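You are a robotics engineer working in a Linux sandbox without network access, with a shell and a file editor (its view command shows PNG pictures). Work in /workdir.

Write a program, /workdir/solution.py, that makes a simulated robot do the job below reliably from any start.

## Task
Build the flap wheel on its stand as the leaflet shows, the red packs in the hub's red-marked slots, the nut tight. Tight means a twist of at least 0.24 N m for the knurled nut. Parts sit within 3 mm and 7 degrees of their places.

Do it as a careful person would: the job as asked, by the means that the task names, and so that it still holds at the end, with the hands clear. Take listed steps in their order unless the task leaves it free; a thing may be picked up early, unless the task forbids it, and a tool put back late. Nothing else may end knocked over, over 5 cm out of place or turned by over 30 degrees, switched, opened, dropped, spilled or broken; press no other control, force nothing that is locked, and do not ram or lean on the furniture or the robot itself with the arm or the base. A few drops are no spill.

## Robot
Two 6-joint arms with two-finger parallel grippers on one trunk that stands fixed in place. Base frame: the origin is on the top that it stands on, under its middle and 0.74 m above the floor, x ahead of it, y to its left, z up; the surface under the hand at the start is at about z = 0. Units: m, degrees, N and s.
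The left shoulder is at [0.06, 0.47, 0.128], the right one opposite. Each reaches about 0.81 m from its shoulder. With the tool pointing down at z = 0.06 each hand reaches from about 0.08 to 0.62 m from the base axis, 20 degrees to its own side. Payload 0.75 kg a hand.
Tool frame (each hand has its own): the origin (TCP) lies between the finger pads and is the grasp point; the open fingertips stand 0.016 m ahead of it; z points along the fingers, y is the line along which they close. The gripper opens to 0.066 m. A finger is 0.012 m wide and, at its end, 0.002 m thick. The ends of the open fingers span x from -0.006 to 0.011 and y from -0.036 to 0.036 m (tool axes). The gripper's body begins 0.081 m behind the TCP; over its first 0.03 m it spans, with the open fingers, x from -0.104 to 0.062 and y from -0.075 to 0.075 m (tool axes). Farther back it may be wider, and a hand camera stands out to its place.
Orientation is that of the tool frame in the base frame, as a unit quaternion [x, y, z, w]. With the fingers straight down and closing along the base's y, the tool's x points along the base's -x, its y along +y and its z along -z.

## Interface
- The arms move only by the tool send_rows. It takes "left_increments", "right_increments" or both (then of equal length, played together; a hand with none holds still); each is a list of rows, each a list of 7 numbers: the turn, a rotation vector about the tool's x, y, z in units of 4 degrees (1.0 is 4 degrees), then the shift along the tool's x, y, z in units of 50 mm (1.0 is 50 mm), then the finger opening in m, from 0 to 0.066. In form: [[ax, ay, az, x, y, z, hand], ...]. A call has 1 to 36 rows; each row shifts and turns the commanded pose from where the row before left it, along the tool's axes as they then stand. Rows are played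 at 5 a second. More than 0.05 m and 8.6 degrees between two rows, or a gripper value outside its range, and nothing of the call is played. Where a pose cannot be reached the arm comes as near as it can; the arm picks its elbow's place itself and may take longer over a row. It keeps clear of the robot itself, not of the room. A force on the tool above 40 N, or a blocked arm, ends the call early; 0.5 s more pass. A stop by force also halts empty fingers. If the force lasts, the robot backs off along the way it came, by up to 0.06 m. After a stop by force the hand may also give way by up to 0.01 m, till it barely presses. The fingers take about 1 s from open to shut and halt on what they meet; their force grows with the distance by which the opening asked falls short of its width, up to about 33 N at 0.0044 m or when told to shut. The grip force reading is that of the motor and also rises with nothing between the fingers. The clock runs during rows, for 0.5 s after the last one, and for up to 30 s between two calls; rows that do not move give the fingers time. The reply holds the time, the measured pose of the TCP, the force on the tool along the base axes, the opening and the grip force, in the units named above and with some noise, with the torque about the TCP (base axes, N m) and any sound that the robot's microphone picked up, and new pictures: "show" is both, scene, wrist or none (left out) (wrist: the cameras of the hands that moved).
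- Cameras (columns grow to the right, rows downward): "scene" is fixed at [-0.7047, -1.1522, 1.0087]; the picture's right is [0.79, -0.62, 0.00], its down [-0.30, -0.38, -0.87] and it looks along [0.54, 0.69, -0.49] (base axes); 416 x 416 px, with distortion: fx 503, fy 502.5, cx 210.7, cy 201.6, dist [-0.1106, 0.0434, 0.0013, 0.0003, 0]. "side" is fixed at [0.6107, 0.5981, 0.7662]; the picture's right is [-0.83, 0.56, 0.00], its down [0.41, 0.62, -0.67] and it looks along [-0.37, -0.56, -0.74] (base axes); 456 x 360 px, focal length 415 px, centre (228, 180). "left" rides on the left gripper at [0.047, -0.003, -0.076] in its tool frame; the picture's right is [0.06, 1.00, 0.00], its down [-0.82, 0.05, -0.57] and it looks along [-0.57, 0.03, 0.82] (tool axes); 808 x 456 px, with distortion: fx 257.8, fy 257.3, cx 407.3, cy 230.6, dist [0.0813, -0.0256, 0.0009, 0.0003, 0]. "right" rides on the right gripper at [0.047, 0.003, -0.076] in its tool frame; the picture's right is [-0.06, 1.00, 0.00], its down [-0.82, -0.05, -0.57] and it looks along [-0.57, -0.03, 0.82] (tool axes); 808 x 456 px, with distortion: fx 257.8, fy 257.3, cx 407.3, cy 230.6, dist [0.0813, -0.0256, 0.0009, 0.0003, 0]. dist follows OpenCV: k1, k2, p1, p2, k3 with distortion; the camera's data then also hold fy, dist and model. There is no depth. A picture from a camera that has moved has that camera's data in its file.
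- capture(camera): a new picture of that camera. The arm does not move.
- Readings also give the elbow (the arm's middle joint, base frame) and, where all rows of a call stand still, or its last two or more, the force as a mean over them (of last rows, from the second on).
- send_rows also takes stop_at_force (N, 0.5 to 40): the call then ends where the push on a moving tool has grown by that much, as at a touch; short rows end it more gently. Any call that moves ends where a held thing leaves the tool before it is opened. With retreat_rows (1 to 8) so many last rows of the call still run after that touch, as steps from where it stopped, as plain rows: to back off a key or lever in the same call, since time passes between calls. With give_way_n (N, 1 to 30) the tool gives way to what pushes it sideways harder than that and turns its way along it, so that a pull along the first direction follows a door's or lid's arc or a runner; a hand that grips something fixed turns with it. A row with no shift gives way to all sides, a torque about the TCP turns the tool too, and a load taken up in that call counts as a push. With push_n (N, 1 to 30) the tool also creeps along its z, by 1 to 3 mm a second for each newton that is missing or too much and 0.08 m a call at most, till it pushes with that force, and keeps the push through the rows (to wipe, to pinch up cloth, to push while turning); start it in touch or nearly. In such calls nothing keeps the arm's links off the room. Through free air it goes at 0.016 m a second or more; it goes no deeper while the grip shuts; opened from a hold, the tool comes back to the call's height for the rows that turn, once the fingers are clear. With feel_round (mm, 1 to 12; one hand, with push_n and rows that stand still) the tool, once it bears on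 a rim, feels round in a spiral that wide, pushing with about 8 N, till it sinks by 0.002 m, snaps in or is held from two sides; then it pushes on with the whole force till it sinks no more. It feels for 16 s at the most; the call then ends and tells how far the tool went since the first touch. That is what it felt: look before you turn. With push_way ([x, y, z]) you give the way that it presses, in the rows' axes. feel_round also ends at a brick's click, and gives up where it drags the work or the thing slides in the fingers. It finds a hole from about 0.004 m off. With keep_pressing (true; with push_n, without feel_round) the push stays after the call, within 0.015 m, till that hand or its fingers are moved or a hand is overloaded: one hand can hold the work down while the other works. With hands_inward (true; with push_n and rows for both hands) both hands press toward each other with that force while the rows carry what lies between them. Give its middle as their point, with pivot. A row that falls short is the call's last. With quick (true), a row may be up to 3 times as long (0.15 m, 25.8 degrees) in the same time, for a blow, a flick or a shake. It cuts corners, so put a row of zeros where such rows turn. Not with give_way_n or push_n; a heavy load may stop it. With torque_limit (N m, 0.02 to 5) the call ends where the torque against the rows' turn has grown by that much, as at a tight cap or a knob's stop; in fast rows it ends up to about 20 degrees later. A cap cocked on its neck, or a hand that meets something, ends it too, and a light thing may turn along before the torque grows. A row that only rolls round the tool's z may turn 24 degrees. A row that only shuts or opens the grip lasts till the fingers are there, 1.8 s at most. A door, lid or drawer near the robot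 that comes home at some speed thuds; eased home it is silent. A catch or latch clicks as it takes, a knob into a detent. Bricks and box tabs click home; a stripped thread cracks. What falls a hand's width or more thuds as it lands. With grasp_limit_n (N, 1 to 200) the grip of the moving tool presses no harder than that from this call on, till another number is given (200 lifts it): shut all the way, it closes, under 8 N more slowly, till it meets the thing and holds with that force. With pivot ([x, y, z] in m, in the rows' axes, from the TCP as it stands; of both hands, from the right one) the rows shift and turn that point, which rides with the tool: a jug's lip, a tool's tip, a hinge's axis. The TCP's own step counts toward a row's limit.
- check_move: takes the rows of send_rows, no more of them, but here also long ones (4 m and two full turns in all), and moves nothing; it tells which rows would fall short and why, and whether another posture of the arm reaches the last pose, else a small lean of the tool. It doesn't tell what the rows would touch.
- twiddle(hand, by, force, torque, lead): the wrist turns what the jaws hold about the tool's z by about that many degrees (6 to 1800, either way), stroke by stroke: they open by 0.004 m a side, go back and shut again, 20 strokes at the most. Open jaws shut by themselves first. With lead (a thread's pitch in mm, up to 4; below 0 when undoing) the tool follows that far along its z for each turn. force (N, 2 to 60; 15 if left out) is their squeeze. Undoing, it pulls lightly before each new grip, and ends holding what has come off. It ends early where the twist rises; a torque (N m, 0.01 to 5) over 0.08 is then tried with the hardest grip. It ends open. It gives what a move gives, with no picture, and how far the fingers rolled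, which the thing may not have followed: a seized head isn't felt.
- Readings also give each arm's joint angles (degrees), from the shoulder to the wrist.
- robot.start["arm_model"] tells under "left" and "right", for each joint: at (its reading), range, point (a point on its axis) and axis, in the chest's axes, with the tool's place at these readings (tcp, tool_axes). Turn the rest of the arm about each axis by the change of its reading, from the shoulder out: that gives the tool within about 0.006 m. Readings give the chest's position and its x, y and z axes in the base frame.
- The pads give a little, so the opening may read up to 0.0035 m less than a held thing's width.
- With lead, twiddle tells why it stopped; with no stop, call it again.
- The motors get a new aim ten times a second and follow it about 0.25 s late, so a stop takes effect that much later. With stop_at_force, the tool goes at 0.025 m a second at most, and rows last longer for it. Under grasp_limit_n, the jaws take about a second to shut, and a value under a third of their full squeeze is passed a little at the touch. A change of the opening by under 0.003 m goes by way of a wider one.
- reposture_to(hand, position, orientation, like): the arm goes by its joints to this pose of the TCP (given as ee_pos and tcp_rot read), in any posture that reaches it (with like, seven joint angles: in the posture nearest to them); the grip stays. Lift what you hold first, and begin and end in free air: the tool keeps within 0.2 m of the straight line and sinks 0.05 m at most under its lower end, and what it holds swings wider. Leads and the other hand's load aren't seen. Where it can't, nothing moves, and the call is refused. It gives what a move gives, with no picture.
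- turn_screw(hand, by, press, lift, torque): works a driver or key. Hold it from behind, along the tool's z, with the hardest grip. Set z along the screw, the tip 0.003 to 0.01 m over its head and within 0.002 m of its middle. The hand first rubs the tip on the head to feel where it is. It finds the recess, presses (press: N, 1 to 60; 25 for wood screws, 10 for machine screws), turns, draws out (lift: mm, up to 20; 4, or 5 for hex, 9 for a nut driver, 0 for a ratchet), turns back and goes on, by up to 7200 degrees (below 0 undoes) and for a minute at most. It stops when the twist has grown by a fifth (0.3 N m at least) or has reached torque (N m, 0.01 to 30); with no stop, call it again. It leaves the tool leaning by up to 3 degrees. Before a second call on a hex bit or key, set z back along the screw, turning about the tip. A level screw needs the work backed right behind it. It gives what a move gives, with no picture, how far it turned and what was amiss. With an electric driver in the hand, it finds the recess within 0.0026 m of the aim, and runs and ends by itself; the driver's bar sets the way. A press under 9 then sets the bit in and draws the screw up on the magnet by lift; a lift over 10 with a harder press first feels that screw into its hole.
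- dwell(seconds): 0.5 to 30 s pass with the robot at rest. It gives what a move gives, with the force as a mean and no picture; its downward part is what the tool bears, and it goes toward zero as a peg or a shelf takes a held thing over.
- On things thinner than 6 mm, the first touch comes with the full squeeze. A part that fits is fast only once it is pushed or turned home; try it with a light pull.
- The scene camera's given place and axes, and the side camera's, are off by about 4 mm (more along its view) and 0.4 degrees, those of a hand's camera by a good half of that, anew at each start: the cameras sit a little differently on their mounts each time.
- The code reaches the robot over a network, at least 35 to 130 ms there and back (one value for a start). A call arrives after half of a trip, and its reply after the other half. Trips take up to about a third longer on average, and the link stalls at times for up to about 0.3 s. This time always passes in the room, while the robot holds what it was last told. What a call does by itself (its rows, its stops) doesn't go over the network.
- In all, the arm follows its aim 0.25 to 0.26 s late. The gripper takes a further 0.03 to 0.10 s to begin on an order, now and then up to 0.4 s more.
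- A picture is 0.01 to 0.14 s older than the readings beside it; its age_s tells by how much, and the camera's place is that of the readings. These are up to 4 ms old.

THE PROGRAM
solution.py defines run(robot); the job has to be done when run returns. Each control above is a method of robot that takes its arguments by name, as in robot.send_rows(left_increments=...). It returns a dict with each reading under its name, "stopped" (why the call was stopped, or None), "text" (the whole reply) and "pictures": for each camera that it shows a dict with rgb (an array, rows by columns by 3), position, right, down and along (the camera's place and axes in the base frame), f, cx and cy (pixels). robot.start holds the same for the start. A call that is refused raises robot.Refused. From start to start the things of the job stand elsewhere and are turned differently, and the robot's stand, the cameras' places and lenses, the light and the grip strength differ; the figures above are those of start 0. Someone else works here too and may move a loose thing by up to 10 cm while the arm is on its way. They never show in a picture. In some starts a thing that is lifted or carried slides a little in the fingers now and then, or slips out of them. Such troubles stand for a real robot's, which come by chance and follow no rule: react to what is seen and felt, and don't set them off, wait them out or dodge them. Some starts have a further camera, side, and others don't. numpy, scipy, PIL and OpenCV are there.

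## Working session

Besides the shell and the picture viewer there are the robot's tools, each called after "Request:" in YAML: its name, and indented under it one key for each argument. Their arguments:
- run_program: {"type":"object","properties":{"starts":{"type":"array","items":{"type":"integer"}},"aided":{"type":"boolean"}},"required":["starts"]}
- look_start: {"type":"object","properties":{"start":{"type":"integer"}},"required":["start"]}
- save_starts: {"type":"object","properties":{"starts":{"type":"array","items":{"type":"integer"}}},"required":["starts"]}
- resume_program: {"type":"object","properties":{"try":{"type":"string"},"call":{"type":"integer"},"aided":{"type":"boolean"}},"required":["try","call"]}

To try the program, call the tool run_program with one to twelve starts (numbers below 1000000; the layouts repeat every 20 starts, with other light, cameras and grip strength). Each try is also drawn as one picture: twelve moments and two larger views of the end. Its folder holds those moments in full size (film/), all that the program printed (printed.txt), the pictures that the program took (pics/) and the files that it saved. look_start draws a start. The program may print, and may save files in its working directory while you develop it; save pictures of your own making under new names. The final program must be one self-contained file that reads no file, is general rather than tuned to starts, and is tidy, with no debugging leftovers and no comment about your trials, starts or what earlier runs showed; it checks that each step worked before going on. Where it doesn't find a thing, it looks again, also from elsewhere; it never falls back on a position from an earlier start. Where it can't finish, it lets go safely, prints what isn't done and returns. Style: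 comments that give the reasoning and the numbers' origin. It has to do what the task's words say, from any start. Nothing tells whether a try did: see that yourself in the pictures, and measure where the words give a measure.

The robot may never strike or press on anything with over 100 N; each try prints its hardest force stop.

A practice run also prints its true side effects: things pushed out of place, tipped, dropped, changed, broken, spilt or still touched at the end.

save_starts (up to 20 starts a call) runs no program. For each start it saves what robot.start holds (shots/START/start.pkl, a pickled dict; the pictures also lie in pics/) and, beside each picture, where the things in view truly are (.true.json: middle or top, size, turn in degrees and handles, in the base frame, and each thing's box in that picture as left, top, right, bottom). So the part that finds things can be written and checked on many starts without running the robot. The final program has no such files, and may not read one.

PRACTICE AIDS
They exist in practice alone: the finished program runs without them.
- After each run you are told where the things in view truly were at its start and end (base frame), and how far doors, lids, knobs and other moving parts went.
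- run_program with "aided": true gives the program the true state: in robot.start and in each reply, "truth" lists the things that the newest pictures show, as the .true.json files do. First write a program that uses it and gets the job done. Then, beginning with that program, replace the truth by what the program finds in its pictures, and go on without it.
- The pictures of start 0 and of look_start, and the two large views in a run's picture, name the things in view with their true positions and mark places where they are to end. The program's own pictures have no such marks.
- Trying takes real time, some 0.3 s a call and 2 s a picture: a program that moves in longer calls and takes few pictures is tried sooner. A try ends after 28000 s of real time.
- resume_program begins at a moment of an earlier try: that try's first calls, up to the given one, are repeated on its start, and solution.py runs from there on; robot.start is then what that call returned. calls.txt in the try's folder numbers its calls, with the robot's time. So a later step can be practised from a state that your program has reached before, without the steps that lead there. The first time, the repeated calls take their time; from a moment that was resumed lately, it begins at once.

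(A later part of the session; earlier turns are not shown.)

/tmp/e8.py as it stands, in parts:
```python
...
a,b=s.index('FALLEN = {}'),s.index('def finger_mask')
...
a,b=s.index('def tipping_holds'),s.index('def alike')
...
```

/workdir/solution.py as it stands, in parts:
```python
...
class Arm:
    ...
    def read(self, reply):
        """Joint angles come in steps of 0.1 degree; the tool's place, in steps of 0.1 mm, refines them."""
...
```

View /workdir/v/a.png

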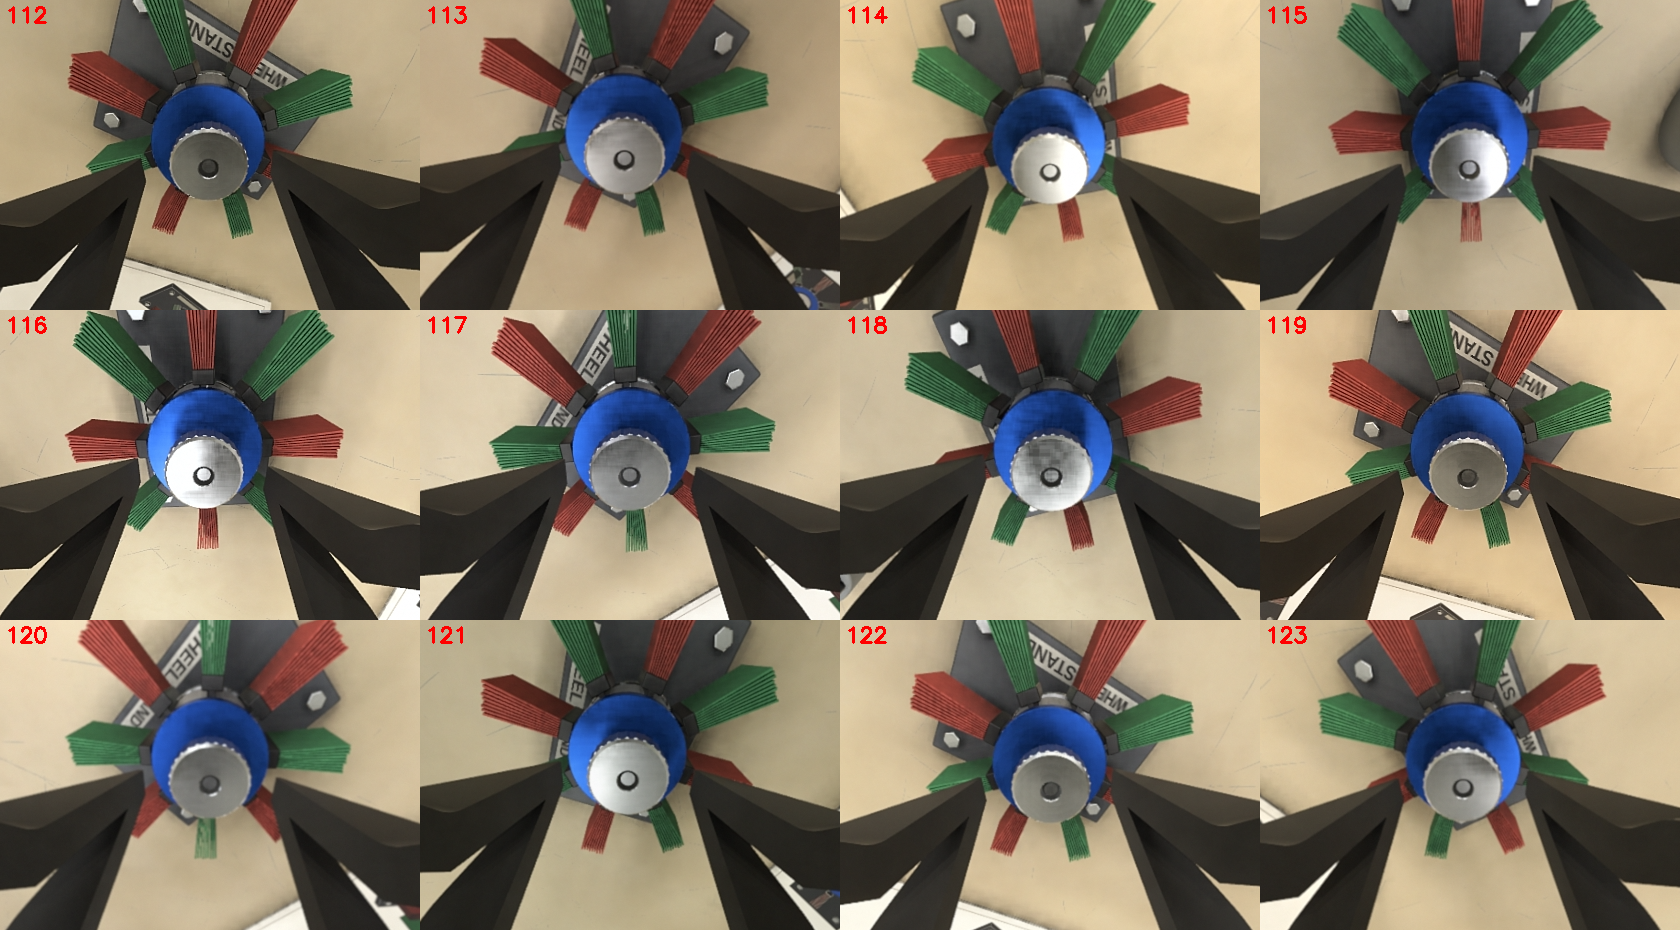

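```bash
cd /workdir && python3 - <<'EOF'
import cv2,glob,numpy as np,os
T=[]
for d in sorted(glob.glob('runs/032_start10[4-9]')+glob.glob('runs/032_start11[01]')+glob.glob('runs/033_start*')):
    F=sorted(glob.glob(d+'/pics/*.png')); best=None
    for f in F[len(F)//3:]:
        im=cv2.imread(f)[20:300,270:550]; b,g,r=im.astype(int).transpose(2,0,1)
        blue=((b>r+50)&(b>g+20)).sum(); red=((r>g+45)&(r>b+45)&(g<.62*r)).sum(); green=((g>r+25)&(g>b+8)).sum()
        s=min(red,green)*(blue<50)
        if best is None or s>best[0]: best=(s,im.copy())
    im=best[1]; cv2.putText(im,d[-3:],(5,22),0,.7,(255,0,0),2); T.append(im)
cv2.imwrite('v/a.png',np.vstack([np.hstack(T[i:i+5]) for i in (0,5,10,15)]))
EOF
```

```text
(no output)
```

View /workdir/v/a.png

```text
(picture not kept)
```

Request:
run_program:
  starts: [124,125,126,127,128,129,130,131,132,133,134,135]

```text
start 124: the program ran to its end; ended at 829 s after 330 calls; force stops 0; side effects: none; picture: runs/034_start124/film.png
truly, at the start (base frame, m): steel flange middle [0.226, -0.224, 0.004], turned -89.0 degrees; slotted hub middle [0.303, 0.13, 0.018], turned -141.0 degrees; red flap pack middle [0.192, 0.155, 0.018], turned -92.0 degrees; green flap pack middle [0.051, -0.26, 0.018], turned 16.0 degrees; red flap pack middle [0.06, -0.072, 0.018], turned 66.0 degrees; green flap pack middle [0.331, -0.281, 0.018], turned 157.0 degrees; red flap pack middle [0.201, 0.27, 0.018], turned -145.0 degrees; green flap pack middle [0.142, -0.005, 0.018], turned -41.0 degrees; red flap pack middle [0.277, 0.277, 0.018], turned -74.0 degrees; green flap pack middle [0.36, -0.03, 0.018], turned -133.0 degrees; blue cover plate middle [0.09, 0.113, 0.004], turned -120.0 degrees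; black spacer middle [0.34, -0.228, 0.004], turned 84.0 degrees; knurled nut middle [0.303, -0.134, 0.009], turned -36.0 degrees; leaflet middle [0.551, -0.028, 0.133], turned -87.0 degrees; parts bin middle [0.53, -0.57, 0.063], turned -90.0 degrees
truly, at the end (base frame, m): steel flange middle [0.245, -0.011, 0.034], turned -74.0 degrees; slotted hub middle [0.245, -0.01, 0.056], turned -179.0 degrees; red flap pack middle [0.202, -0.011, 0.055], turned -179.0 degrees; green flap pack middle [0.214, 0.02, 0.055], turned 136.0 degrees; red flap pack middle [0.245, -0.054, 0.055], turned -89.0 degrees; green flap pack middle [0.277, -0.04, 0.055], turned -44.0 degrees; red flap pack middle [0.289, -0.01, 0.055], turned 1.0 degrees; green flap pack middle [0.275, 0.021, 0.055], turned 46.0 degrees; red flap pack middle [0.244, 0.033, 0.055], turned 91.0 degrees; green flap pack middle [0.215, -0.042, 0.055], turned -134.0 degrees; blue cover plate middle [0.244, -0.01, 0.078], turned -120.0 degrees; black spacer middle [0.244, -0.01, 0.086], turned 113.0 degrees; knurled nut middle [0.245, -0.01, 0.098], turned -65.0 degrees; wire brush middle [0.56, 0.47, 0.02], turned -82.0 degrees; parts bin middle [0.53, -0.57, 0.063], turned -90.0 degrees
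Trouble: the green is not in its seat
The wheel is built and its nut is tight.

start 125: the program ran to its end; ended at 800 s after 314 calls; force stops 0; side effects: none; picture: runs/034_start125/film.png
truly, at the start (base frame, m): steel flange middle [0.128, 0.285, 0.004], turned 64.0 degrees; slotted hub middle [0.132, -0.32, 0.018], turned 137.0 degrees; red flap pack middle [0.17, 0.123, 0.018], turned -129.0 degrees; green flap pack middle [0.209, -0.33, 0.018], turned -105.0 degrees; red flap pack middle [0.3, 0.18, 0.018], turned 124.0 degrees; green flap pack middle [0.076, -0.109, 0.018], turned 32.0 degrees; red flap pack middle [0.403, 0.125, 0.018], turned 99.0 degrees; green flap pack middle [0.214, -0.207, 0.018], turned -174.0 degrees; red flap pack middle [0.342, 0.057, 0.018], turned -32.0 degrees; green flap pack middle [0.403, -0.236, 0.018], turned -89.0 degrees; blue cover plate middle [0.118, -0.028, 0.004], turned 84.0 degrees; black spacer middle [0.155, -0.115, 0.004], turned 86.0 degrees; knurled nut middle [0.343, -0.184, 0.009], turned 159.0 degrees; leaflet middle [0.561, -0.027, 0.133], turned -92.0 degrees; wire brush middle [0.56, 0.42, 0.02], turned -82.0 degrees
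truly, at the end (base frame, m): steel flange middle [0.245, -0.061, 0.034], turned 151.0 degrees; slotted hub middle [0.245, -0.06, 0.056], turned 179.0 degrees; red flap pack middle [0.201, -0.06, 0.055], turned 180.0 degrees; green flap pack middle [0.213, -0.091, 0.055], turned -135.0 degrees; red flap pack middle [0.244, -0.104, 0.055], turned -90.0 degrees; green flap pack middle [0.276, -0.03, 0.055], turned 45.0 degrees; red flap pack middle [0.288, -0.061, 0.055], turned 0.0 degrees; green flap pack middle [0.214, -0.029, 0.055], turned 134.0 degrees; red flap pack middle [0.245, -0.017, 0.055], turned 90.0 degrees; green flap pack middle [0.275, -0.091, 0.055], turned -46.0 degrees; blue cover plate middle [0.245, -0.059, 0.078], turned 147.0 degrees; black spacer middle [0.245, -0.059, 0.086], turned 86.0 degrees; knurled nut middle [0.245, -0.06, 0.098], turned 162.0 degrees; wire brush middle [0.56, 0.42, 0.02], turned -82.0 degrees; parts bin middle [0.53, -0.62, 0.063], turned -90.0 degrees
Trouble: a pose was out of reach
Trouble: the spacer is not where it was
The wheel is built and its nut is tight.

start 126: the program ran to its end; ended at 874 s after 324 calls; force stops 0; side effects: none; picture: runs/034_start126/film.png
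truly, at the start (base frame, m): steel flange middle [0.138, 0.094, 0.004], turned 114.0 degrees; slotted hub middle [0.056, -0.111, 0.018], turned 85.0 degrees; red flap pack middle [0.119, 0.25, 0.018], turned -20.0 degrees; green flap pack middle [0.282, 0.204, 0.018], turned 172.0 degrees; red flap pack middle [0.224, 0.212, 0.018], turned 95.0 degrees; green flap pack middle [0.113, -0.013, 0.018], turned -3.0 degrees; red flap pack middle [0.39, 0.265, 0.018], turned -99.0 degrees; green flap pack middle [0.347, -0.035, 0.018], turned -130.0 degrees; red flap pack middle [0.357, 0.081, 0.018], turned 76.0 degrees; green flap pack middle [0.286, -0.118, 0.018], turned 18.0 degrees; blue cover plate middle [0.288, 0.362, 0.004], turned -20.0 degrees; black spacer middle [0.236, -0.067, 0.004], turned 17.0 degrees; knurled nut middle [0.092, -0.211, 0.009], turned 156.0 degrees; leaflet middle [0.552, 0.092, 0.133], turned -87.0 degrees; wire brush middle [0.56, 0.57, 0.02], turned -82.0 degrees
truly, at the end (base frame, m): steel flange middle [0.245, 0.09, 0.034], turned 99.0 degrees; slotted hub middle [0.245, 0.09, 0.056], turned -180.0 degrees; red flap pack middle [0.246, 0.046, 0.055], turned -90.0 degrees; green flap pack middle [0.276, 0.12, 0.055], turned 45.0 degrees; red flap pack middle [0.202, 0.089, 0.055], turned -180.0 degrees; green flap pack middle [0.276, 0.058, 0.055], turned -45.0 degrees; red flap pack middle [0.289, 0.089, 0.055], turned 0.0 degrees; green flap pack middle [0.215, 0.121, 0.055], turned 135.0 degrees; red flap pack middle [0.246, 0.133, 0.055], turned 90.0 degrees; green flap pack middle [0.215, 0.058, 0.055], turned -135.0 degrees; blue cover plate middle [0.246, 0.09, 0.078], turned -49.0 degrees; black spacer middle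 [0.245, 0.089, 0.086], turned 7.0 degrees; knurled nut middle [0.245, 0.09, 0.098], turned 120.0 degrees; parts bin middle [0.53, -0.47, 0.063], turned -90.0 degrees; wire brush middle [0.56, 0.57, 0.02], turned -82.0 degrees
Trouble: the hub has slipped out of the fingers
Trouble: the hub has slipped out of the fingers
The wheel is built and its nut is tight.

start 127: the program ran to its end; ended at 796 s after 324 calls; force stops 0; side effects: none; picture: runs/034_start127/film.png
truly, at the start (base frame, m): steel flange middle [0.165, 0.265, 0.004], turned -111.0 degrees; slotted hub middle [0.025, -0.145, 0.018], turned 5.0 degrees; red flap pack middle [0.179, 0.15, 0.018], turned 160.0 degrees; green flap pack middle [0.184, 0.045, 0.018], turned 154.0 degrees; red flap pack middle [0.313, 0.074, 0.018], turned 4.0 degrees; green flap pack middle [0.218, -0.351, 0.018], turned 79.0 degrees; red flap pack middle [0.425, -0.081, 0.018], turned 16.0 degrees; green flap pack middle [0.372, -0.016, 0.018], turned -34.0 degrees; red flap pack middle [0.386, 0.181, 0.018], turned -39.0 degrees; green flap pack middle [0.317, -0.278, 0.018], turned -66.0 degrees; blue cover plate middle [0.286, 0.228, 0.004], turned -113.0 degrees; black spacer middle [0.234, -0.141, 0.004], turned -174.0 degrees; knurled nut middle [0.338, -0.171, 0.009], turned 143.0 degrees; leaflet middle [0.6, 0.03, 0.133], turned -90.0 degrees
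truly, at the end (base frame, m): steel flange middle [0.295, -0.011, 0.034], turned -112.0 degrees; slotted hub middle [0.295, -0.01, 0.056], turned -89.0 degrees; red flap pack middle [0.296, -0.053, 0.055], turned -89.0 degrees; green flap pack middle [0.325, 0.022, 0.055], turned 46.0 degrees; red flap pack middle [0.338, -0.009, 0.055], turned 1.0 degrees; green flap pack middle [0.326, -0.04, 0.055], turned -44.0 degrees; red flap pack middle [0.251, -0.01, 0.055], turned -179.0 degrees; green flap pack middle [0.264, 0.021, 0.055], turned 136.0 degrees; red flap pack middle [0.294, 0.034, 0.055], turned 91.0 degrees; green flap pack middle [0.264, -0.041, 0.055], turned -134.0 degrees; blue cover plate middle [0.295, -0.01, 0.078], turned -135.0 degrees; black spacer middle [0.295, -0.01, 0.086], turned -142.0 degrees; knurled nut middle [0.295, -0.01, 0.098], turned 104.0 degrees; parts bin middle [0.58, -0.57, 0.063], turned -90.0 degrees; wire brush middle [0.61, 0.47, 0.02], turned -82.0 degrees
The wheel is built and its nut is tight.

start 128: the program ran to its end; ended at 708 s after 281 calls; force stops 0; side effects: none; picture: runs/034_start128/film.png
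truly, at the start (base frame, m): steel flange middle [0.296, 0.15, 0.004], turned 13.0 degrees; slotted hub middle [0.377, -0.36, 0.018], turned 147.0 degrees; red flap pack middle [0.431, 0.272, 0.018], turned 25.0 degrees; green flap pack middle [0.4, -0.015, 0.018], turned -126.0 degrees; red flap pack middle [0.168, 0.05, 0.018], turned -152.0 degrees; green flap pack middle [0.162, -0.089, 0.018], turned 171.0 degrees; red flap pack middle [0.378, 0.091, 0.018], turned -22.0 degrees; green flap pack middle [0.34, -0.179, 0.018], turned 117.0 degrees; red flap pack middle [0.396, 0.165, 0.018], turned -66.0 degrees; green flap pack middle [0.144, -0.173, 0.018], turned 67.0 degrees; blue cover plate middle [0.148, 0.224, 0.004], turned 170.0 degrees; black spacer middle [0.174, 0.156, 0.004], turned -39.0 degrees; knurled nut middle [0.148, -0.009, 0.009], turned 24.0 degrees; leaflet middle [0.582, -0.061, 0.133], turned -96.0 degrees
truly, at the end (base frame, m): steel flange middle [0.295, -0.01, 0.034], turned -1.0 degrees; slotted hub middle [0.295, -0.01, 0.056], turned 180.0 degrees; red flap pack middle [0.295, 0.034, 0.055], turned 90.0 degrees; green flap pack middle [0.326, 0.021, 0.055], turned 45.0 degrees; red flap pack middle [0.295, -0.053, 0.055], turned -90.0 degrees; green flap pack middle [0.264, -0.04, 0.055], turned -135.0 degrees; red flap pack middle [0.339, -0.01, 0.055], turned 0.0 degrees; green flap pack middle [0.265, 0.021, 0.055], turned 135.0 degrees; red flap pack middle [0.252, -0.01, 0.055], turned 180.0 degrees; green flap pack middle [0.326, -0.041, 0.055], turned -45.0 degrees; blue cover plate middle [0.295, -0.011, 0.078], turned -176.0 degrees; black spacer middle [0.295, -0.01, 0.086], turned -9.0 degrees; knurled nut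 middle [0.295, -0.01, 0.098], turned -32.0 degrees; parts bin middle [0.58, -0.57, 0.063], turned -90.0 degrees; wire brush middle [0.61, 0.47, 0.02], turned -82.0 degrees
The wheel is built and its nut is tight.

start 129: the program ran to its end; ended at 811 s after 322 calls; force stops 0; side effects: none; picture: runs/034_start129/film.png
truly, at the start (base frame, m): steel flange middle [0.104, -0.08, 0.004], turned 58.0 degrees; slotted hub middle [0.203, 0.084, 0.018], turned 157.0 degrees; red flap pack middle [0.249, 0.226, 0.018], turned 58.0 degrees; green flap pack middle [0.545, -0.245, 0.018], turned -72.0 degrees; red flap pack middle [0.436, 0.029, 0.018], turned 178.0 degrees; green flap pack middle [0.278, -0.292, 0.018], turned 23.0 degrees; red flap pack middle [0.33, 0.15, 0.018], turned 66.0 degrees; green flap pack middle [0.458, -0.216, 0.018], turned -138.0 degrees; red flap pack middle [0.394, 0.152, 0.018], turned -105.0 degrees; green flap pack middle [0.367, -0.039, 0.018], turned -50.0 degrees; blue cover plate middle [0.331, -0.148, 0.004], turned 115.0 degrees; black spacer middle [0.234, -0.232, 0.004], turned 123.0 degrees; knurled nut middle [0.252, -0.161, 0.009], turned 144.0 degrees; leaflet middle [0.606, 0.058, 0.133], turned -87.0 degrees
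truly, at the end (base frame, m): steel flange middle [0.295, -0.01, 0.034], turned 117.0 degrees; slotted hub middle [0.295, -0.01, 0.056], turned 180.0 degrees; red flap pack middle [0.295, 0.034, 0.055], turned 90.0 degrees; green flap pack middle [0.264, -0.04, 0.055], turned -135.0 degrees; red flap pack middle [0.295, -0.053, 0.055], turned -90.0 degrees; green flap pack middle [0.326, -0.04, 0.055], turned -45.0 degrees; red flap pack middle [0.339, -0.009, 0.055], turned 0.0 degrees; green flap pack middle [0.326, 0.022, 0.055], turned 45.0 degrees; red flap pack middle [0.252, -0.01, 0.055], turned 180.0 degrees; green flap pack middle [0.265, 0.022, 0.055], turned 135.0 degrees; blue cover plate middle [0.296, -0.01, 0.078], turned 100.0 degrees; black spacer middle [0.295, -0.01, 0.086], turned 137.0 degrees; knurled nut middle [0.295, -0.01, 0.098], turned 140.0 degrees; parts bin middle [0.58, -0.57, 0.063], turned -90.0 degrees; wire brush middle [0.61, 0.47, 0.02], turned -82.0 degrees
Trouble: the hub is not where it was
The wheel is built and its nut is tight.

start 130: the program ran to its end; ended at 712 s after 286 calls; force stops 0; side effects: none; picture: runs/034_start130/film.png
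truly, at the start (base frame, m): steel flange middle [0.247, 0.213, 0.004], turned 84.0 degrees; slotted hub middle [0.348, -0.196, 0.018], turned 96.0 degrees; red flap pack middle [0.474, 0.321, 0.018], turned -45.0 degrees; green flap pack middle [0.117, -0.045, 0.018], turned 45.0 degrees; red flap pack middle [0.238, 0.332, 0.018], turned 29.0 degrees; green flap pack middle [0.389, -0.099, 0.018], turned 93.0 degrees; red flap pack middle [0.442, 0.155, 0.018], turned 83.0 degrees; green flap pack middle [0.192, -0.104, 0.018], turned -130.0 degrees; red flap pack middle [0.393, 0.301, 0.018], turned -47.0 degrees; green flap pack middle [0.16, -0.221, 0.018], turned -60.0 degrees; blue cover plate middle [0.411, 0.006, 0.004], turned -152.0 degrees; black spacer middle [0.258, -0.314, 0.004], turned -148.0 degrees; knurled nut middle [0.366, -0.275, 0.009], turned -126.0 degrees; leaflet middle [0.591, -0.055, 0.133], turned -88.0 degrees
truly, at the end (base frame, m): steel flange middle [0.295, -0.01, 0.034], turned 86.0 degrees; slotted hub middle [0.295, -0.01, 0.056], turned 90.0 degrees; red flap pack middle [0.295, 0.033, 0.055], turned 91.0 degrees; green flap pack middle [0.326, 0.02, 0.055], turned 45.0 degrees; red flap pack middle [0.339, -0.01, 0.055], turned 0.0 degrees; green flap pack middle [0.326, -0.041, 0.055], turned -45.0 degrees; red flap pack middle [0.296, -0.054, 0.055], turned -90.0 degrees; green flap pack middle [0.264, -0.041, 0.055], turned -135.0 degrees; red flap pack middle [0.252, -0.011, 0.055], turned -180.0 degrees; green flap pack middle [0.264, 0.021, 0.055], turned 135.0 degrees; blue cover plate middle [0.295, -0.009, 0.078], turned 178.0 degrees; black spacer middle [0.296, -0.01, 0.086], turned -118.0 degrees; knurled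 nut middle [0.295, -0.01, 0.098], turned -120.0 degrees; parts bin middle [0.58, -0.57, 0.063], turned -90.0 degrees; wire brush middle [0.61, 0.47, 0.02], turned -82.0 degrees
The wheel is built and its nut is tight.

start 131: the program ran to its end; ended at 868 s after 337 calls; force stops 0; side effects: none; picture: runs/034_start131/film.png
truly, at the start (base frame, m): steel flange middle [0.339, 0.051, 0.004], turned 15.0 degrees; slotted hub middle [0.326, -0.076, 0.018], turned -27.0 degrees; red flap pack middle [0.186, 0.301, 0.018], turned 58.0 degrees; green flap pack middle [0.207, 0.215, 0.018], turned -32.0 degrees; red flap pack middle [0.123, 0.235, 0.018], turned -22.0 degrees; green flap pack middle [0.242, -0.168, 0.018], turned -147.0 degrees; red flap pack middle [0.329, 0.359, 0.018], turned -122.0 degrees; green flap pack middle [0.34, 0.13, 0.018], turned 124.0 degrees; red flap pack middle [0.07, 0.33, 0.018], turned 44.0 degrees; green flap pack middle [0.099, -0.192, 0.018], turned -27.0 degrees; blue cover plate middle [0.303, 0.253, 0.004], turned 2.0 degrees; black spacer middle [-0.015, -0.088, 0.004], turned 21.0 degrees; knurled nut middle [0.082, 0.097, 0.009], turned 89.0 degrees; parts bin middle [0.53, -0.47, 0.063], turned -90.0 degrees; leaflet middle [0.524, -0.004, 0.133], turned -83.0 degrees
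truly, at the end (base frame, m): steel flange middle [0.246, 0.09, 0.034], turned 104.0 degrees; slotted hub middle [0.245, 0.09, 0.056], turned -2.0 degrees; red flap pack middle [0.202, 0.09, 0.055], turned 178.0 degrees; green flap pack middle [0.276, 0.058, 0.055], turned -47.0 degrees; red flap pack middle [0.244, 0.046, 0.055], turned -92.0 degrees; green flap pack middle [0.277, 0.119, 0.055], turned 44.0 degrees; red flap pack middle [0.289, 0.088, 0.055], turned -2.0 degrees; green flap pack middle [0.215, 0.121, 0.055], turned 133.0 degrees; red flap pack middle [0.246, 0.133, 0.055], turned 88.0 degrees; green flap pack middle [0.214, 0.06, 0.055], turned -137.0 degrees; blue cover plate middle [0.246, 0.089, 0.078], turned 17.0 degrees; black spacer middle [0.244, 0.09, 0.086], turned 38.0 degrees; knurled nut middle [0.245, 0.09, 0.098], turned 96.0 degrees; parts bin middle [0.53, -0.47, 0.063], turned -90.0 degrees; wire brush middle [0.56, 0.57, 0.02], turned -82.0 degrees
The wheel is built and its nut is tight.

start 132: the program ran to its end; ended at 726 s after 290 calls; force stops 0; side effects: none; picture: runs/034_start132/film.png
truly, at the start (base frame, m): steel flange middle [0.384, -0.065, 0.004], turned -134.0 degrees; slotted hub middle [0.423, -0.369, 0.018], turned -164.0 degrees; red flap pack middle [0.177, 0.238, 0.018], turned -14.0 degrees; green flap pack middle [0.179, 0.061, 0.018], turned 46.0 degrees; red flap pack middle [0.368, 0.257, 0.018], turned 175.0 degrees; green flap pack middle [0.323, -0.201, 0.018], turned 122.0 degrees; red flap pack middle [0.302, 0.121, 0.018], turned 115.0 degrees; green flap pack middle [0.179, -0.01, 0.018], turned -80.0 degrees; red flap pack middle [0.313, 0.323, 0.018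], turned 115.0 degrees; green flap pack middle [0.151, -0.203, 0.018], turned -5.0 degrees; blue cover plate middle [0.409, 0.157, 0.004], turned -104.0 degrees; black spacer middle [0.402, 0.059, 0.004], turned 94.0 degrees; knurled nut middle [0.02, -0.187, 0.009], turned -124.0 degrees; leaflet middle [0.573, -0.044, 0.133], turned -87.0 degrees
truly, at the end (base frame, m): steel flange middle [0.294, -0.01, 0.034], turned -76.0 degrees; slotted hub middle [0.295, -0.01, 0.056], turned -90.0 degrees; red flap pack middle [0.251, -0.01, 0.055], turned 180.0 degrees; green flap pack middle [0.325, 0.021, 0.055], turned 45.0 degrees; red flap pack middle [0.338, -0.01, 0.055], turned 0.0 degrees; green flap pack middle [0.265, 0.021, 0.055], turned 135.0 degrees; red flap pack middle [0.295, -0.054, 0.055], turned -90.0 degrees; green flap pack middle [0.264, -0.041, 0.055], turned -135.0 degrees; red flap pack middle [0.295, 0.033, 0.055], turned 90.0 degrees; green flap pack middle [0.326, -0.041, 0.055], turned -45.0 degrees; blue cover plate middle [0.296, -0.011, 0.078], turned -76.0 degrees; black spacer middle [0.296, -0.01, 0.086], turned -173.0 degrees; knurled nut middle [0.295, -0.01, 0.098], turned -174.0 degrees; parts bin middle [0.58, -0.57, 0.063], turned -90.0 degrees; wire brush middle [0.61, 0.47, 0.02], turned -82.0 degrees
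The wheel is built and its nut is tight.

start 133: the program ran to its end; ended at 797 s after 331 calls; force stops 0; side effects: none; picture: runs/034_start133/film.png
truly, at the start (base frame, m): steel flange middle [0.386, 0.201, 0.004], turned 6.0 degrees; slotted hub middle [0.19, -0.202, 0.018], turned 137.0 degrees; red flap pack middle [0.211, 0.391, 0.018], turned 64.0 degrees; green flap pack middle [0.11, -0.306, 0.018], turned 113.0 degrees; red flap pack middle [0.178, 0.154, 0.018], turned 76.0 degrees; green flap pack middle [0.396, -0.268, 0.018], turned 114.0 degrees; red flap pack middle [0.432, 0.089, 0.018], turned -30.0 degrees; green flap pack middle [0.231, -0.312, 0.018], turned 149.0 degrees; red flap pack middle [0.327, 0.38, 0.018], turned 58.0 degrees; green flap pack middle [0.272, -0.152, 0.018], turned -62.0 degrees; blue cover plate middle [0.049, 0.206, 0.004], turned 95.0 degrees; black spacer middle [0.205, -0.008, 0.004], turned -168.0 degrees; knurled nut middle [0.129, 0.017, 0.009], turned 10.0 degrees; leaflet middle [0.592, 0.073, 0.133], turned -85.0 degrees
truly, at the end (base frame, m): steel flange middle [0.295, 0.04, 0.034], turned -8.0 degrees; slotted hub middle [0.295, 0.04, 0.056], turned 179.0 degrees; red flap pack middle [0.296, 0.084, 0.055], turned 89.0 degrees; green flap pack middle [0.264, 0.01, 0.055], turned -136.0 degrees; red flap pack middle [0.252, 0.04, 0.055], turned 179.0 degrees; green flap pack middle [0.326, 0.009, 0.055], turned -46.0 degrees; red flap pack middle [0.339, 0.04, 0.055], turned -1.0 degrees; green flap pack middle [0.265, 0.072, 0.055], turned 134.0 degrees; red flap pack middle [0.295, -0.003, 0.055], turned -91.0 degrees; green flap pack middle [0.327, 0.07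, 0.055], turned 44.0 degrees; blue cover plate middle [0.295, 0.039, 0.078], turned 126.0 degrees; black spacer middle [0.296, 0.04, 0.086], turned -82.0 degrees; knurled nut middle [0.295, 0.04, 0.098], turned -46.0 degrees; parts bin middle [0.58, -0.52, 0.063], turned -90.0 degrees; wire brush middle [0.61, 0.52, 0.02], turned -82.0 degrees
The wheel is built and its nut is tight.

start 134: the program ran to its end; ended at 666 s after 261 calls; force stops 0; side effects: none; picture: runs/034_start134/film.png
truly, at the start (base frame, m): steel flange middle [0.148, 0.149, 0.004], turned -127.0 degrees; slotted hub middle [0.219, -0.138, 0.018], turned -155.0 degrees; red flap pack middle [0.298, 0.348, 0.018], turned 89.0 degrees; green flap pack middle [0.17, -0.076, 0.018], turned 180.0 degrees; red flap pack middle [0.385, 0.101, 0.018], turned 104.0 degrees; green flap pack middle [0.14, -0.212, 0.018], turned 94.0 degrees; red flap pack middle [0.065, 0.259, 0.018], turned -80.0 degrees; green flap pack middle [0.334, -0.311, 0.018], turned -3.0 degrees; red flap pack middle [0.414, 0.275, 0.018], turned -40.0 degrees; green flap pack middle [0.39, -0.159, 0.018], turned 109.0 degrees; blue cover plate middle [0.334, 0.224, 0.004], turned -171.0 degrees; black spacer middle [0.248, -0.214, 0.004], turned -27.0 degrees; knurled nut middle [0.254, -0.336, 0.009], turned -92.0 degrees; leaflet middle [0.584, -0.015, 0.133], turned -97.0 degrees
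truly, at the end (base frame, m): steel flange middle [0.296, -0.01, 0.034], turned -111.0 degrees; slotted hub middle [0.295, -0.01, 0.056], turned -180.0 degrees; red flap pack middle [0.339, -0.01, 0.055], turned 0.0 degrees; green flap pack middle [0.326, 0.021, 0.055], turned 45.0 degrees; red flap pack middle [0.295, -0.053, 0.055], turned -90.0 degrees; green flap pack middle [0.326, -0.041, 0.055], turned -45.0 degrees; red flap pack middle [0.295, 0.034, 0.055], turned 90.0 degrees; green flap pack middle [0.265, 0.021, 0.055], turned 135.0 degrees; red flap pack middle [0.252, -0.01, 0.055], turned -180.0 degrees; green flap pack middle [0.265, -0.04, 0.055], turned -135.0 degrees; blue cover plate middle [0.295, -0.01, 0.078], turned 173.0 degrees; black spacer middle [0.295, -0.009, 0.086], turned -8.0 degrees; knurled nut middle [0.295, -0.01, 0.098], turned -78.0 degrees; parts bin middle [0.58, -0.57, 0.063], turned -90.0 degrees; wire brush middle [0.61, 0.47, 0.02], turned -82.0 degrees
The wheel is built and its nut is tight.

start 135: the program ran to its end; ended at 808 s after 309 calls; force stops 0; side effects: none; picture: runs/034_start135/film.png
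truly, at the start (base frame, m): steel flange middle [0.222, 0.247, 0.004], turned -33.0 degrees; slotted hub middle [0.337, -0.372, 0.018], turned -60.0 degrees; red flap pack middle [0.209, 0.121, 0.018], turned 115.0 degrees; green flap pack middle [0.056, -0.231, 0.018], turned 88.0 degrees; red flap pack middle [0.359, 0.352, 0.018], turned -159.0 degrees; green flap pack middle [0.216, -0.195, 0.018], turned -117.0 degrees; red flap pack middle [0.359, 0.244, 0.018], turned -91.0 degrees; green flap pack middle [0.319, 0.031, 0.018], turned 115.0 degrees; red flap pack middle [0.018, 0.228, 0.018], turned -179.0 degrees; green flap pack middle [0.116, -0.061, 0.018], turned -5.0 degrees; blue cover plate middle [0.038, 0.123, 0.004], turned 120.0 degrees; black spacer middle [0.301, -0.056, 0.004], turned 115.0 degrees; knurled nut middle [0.158, -0.125, 0.009], turned -73.0 degrees; leaflet middle [0.495, -0.087, 0.133], turned -89.0 degrees; wire brush middle [0.51, 0.47, 0.02], turned -82.0 degrees
truly, at the end (base frame, m): steel flange middle [0.195, -0.01, 0.034], turned -48.0 degrees; slotted hub middle [0.195, -0.01, 0.056], turned 1.0 degrees; red flap pack middle [0.194, 0.033, 0.055], turned 90.0 degrees; green flap pack middle [0.225, 0.021, 0.055], turned 46.0 degrees; red flap pack middle [0.151, -0.011, 0.055], turned -179.0 degrees; green flap pack middle [0.164, -0.042, 0.055], turned -134.0 degrees; red flap pack middle [0.195, -0.054, 0.055], turned -89.0 degrees; green flap pack middle [0.226, -0.04, 0.055], turned -44.0 degrees; red flap pack middle [0.238, -0.01, 0.055], turned 1.0 degrees; green flap pack middle [0.164, 0.02, 0.055], turned 136.0 degrees; blue cover plate middle [0.195, -0.01, 0.078], turned -164.0 degrees; black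 spacer middle [0.195, -0.01, 0.086], turned -173.0 degrees; knurled nut middle [0.195, -0.01, 0.098], turned -63.0 degrees; wire brush middle [0.51, 0.47, 0.02], turned -82.0 degrees; parts bin middle [0.48, -0.57, 0.063], turned -90.0 degrees; leaflet middle [0.495, -0.087, 0.133], turned -89.0 degrees
Trouble: the green is not in its seat
The wheel is built and its nut is tight.
```

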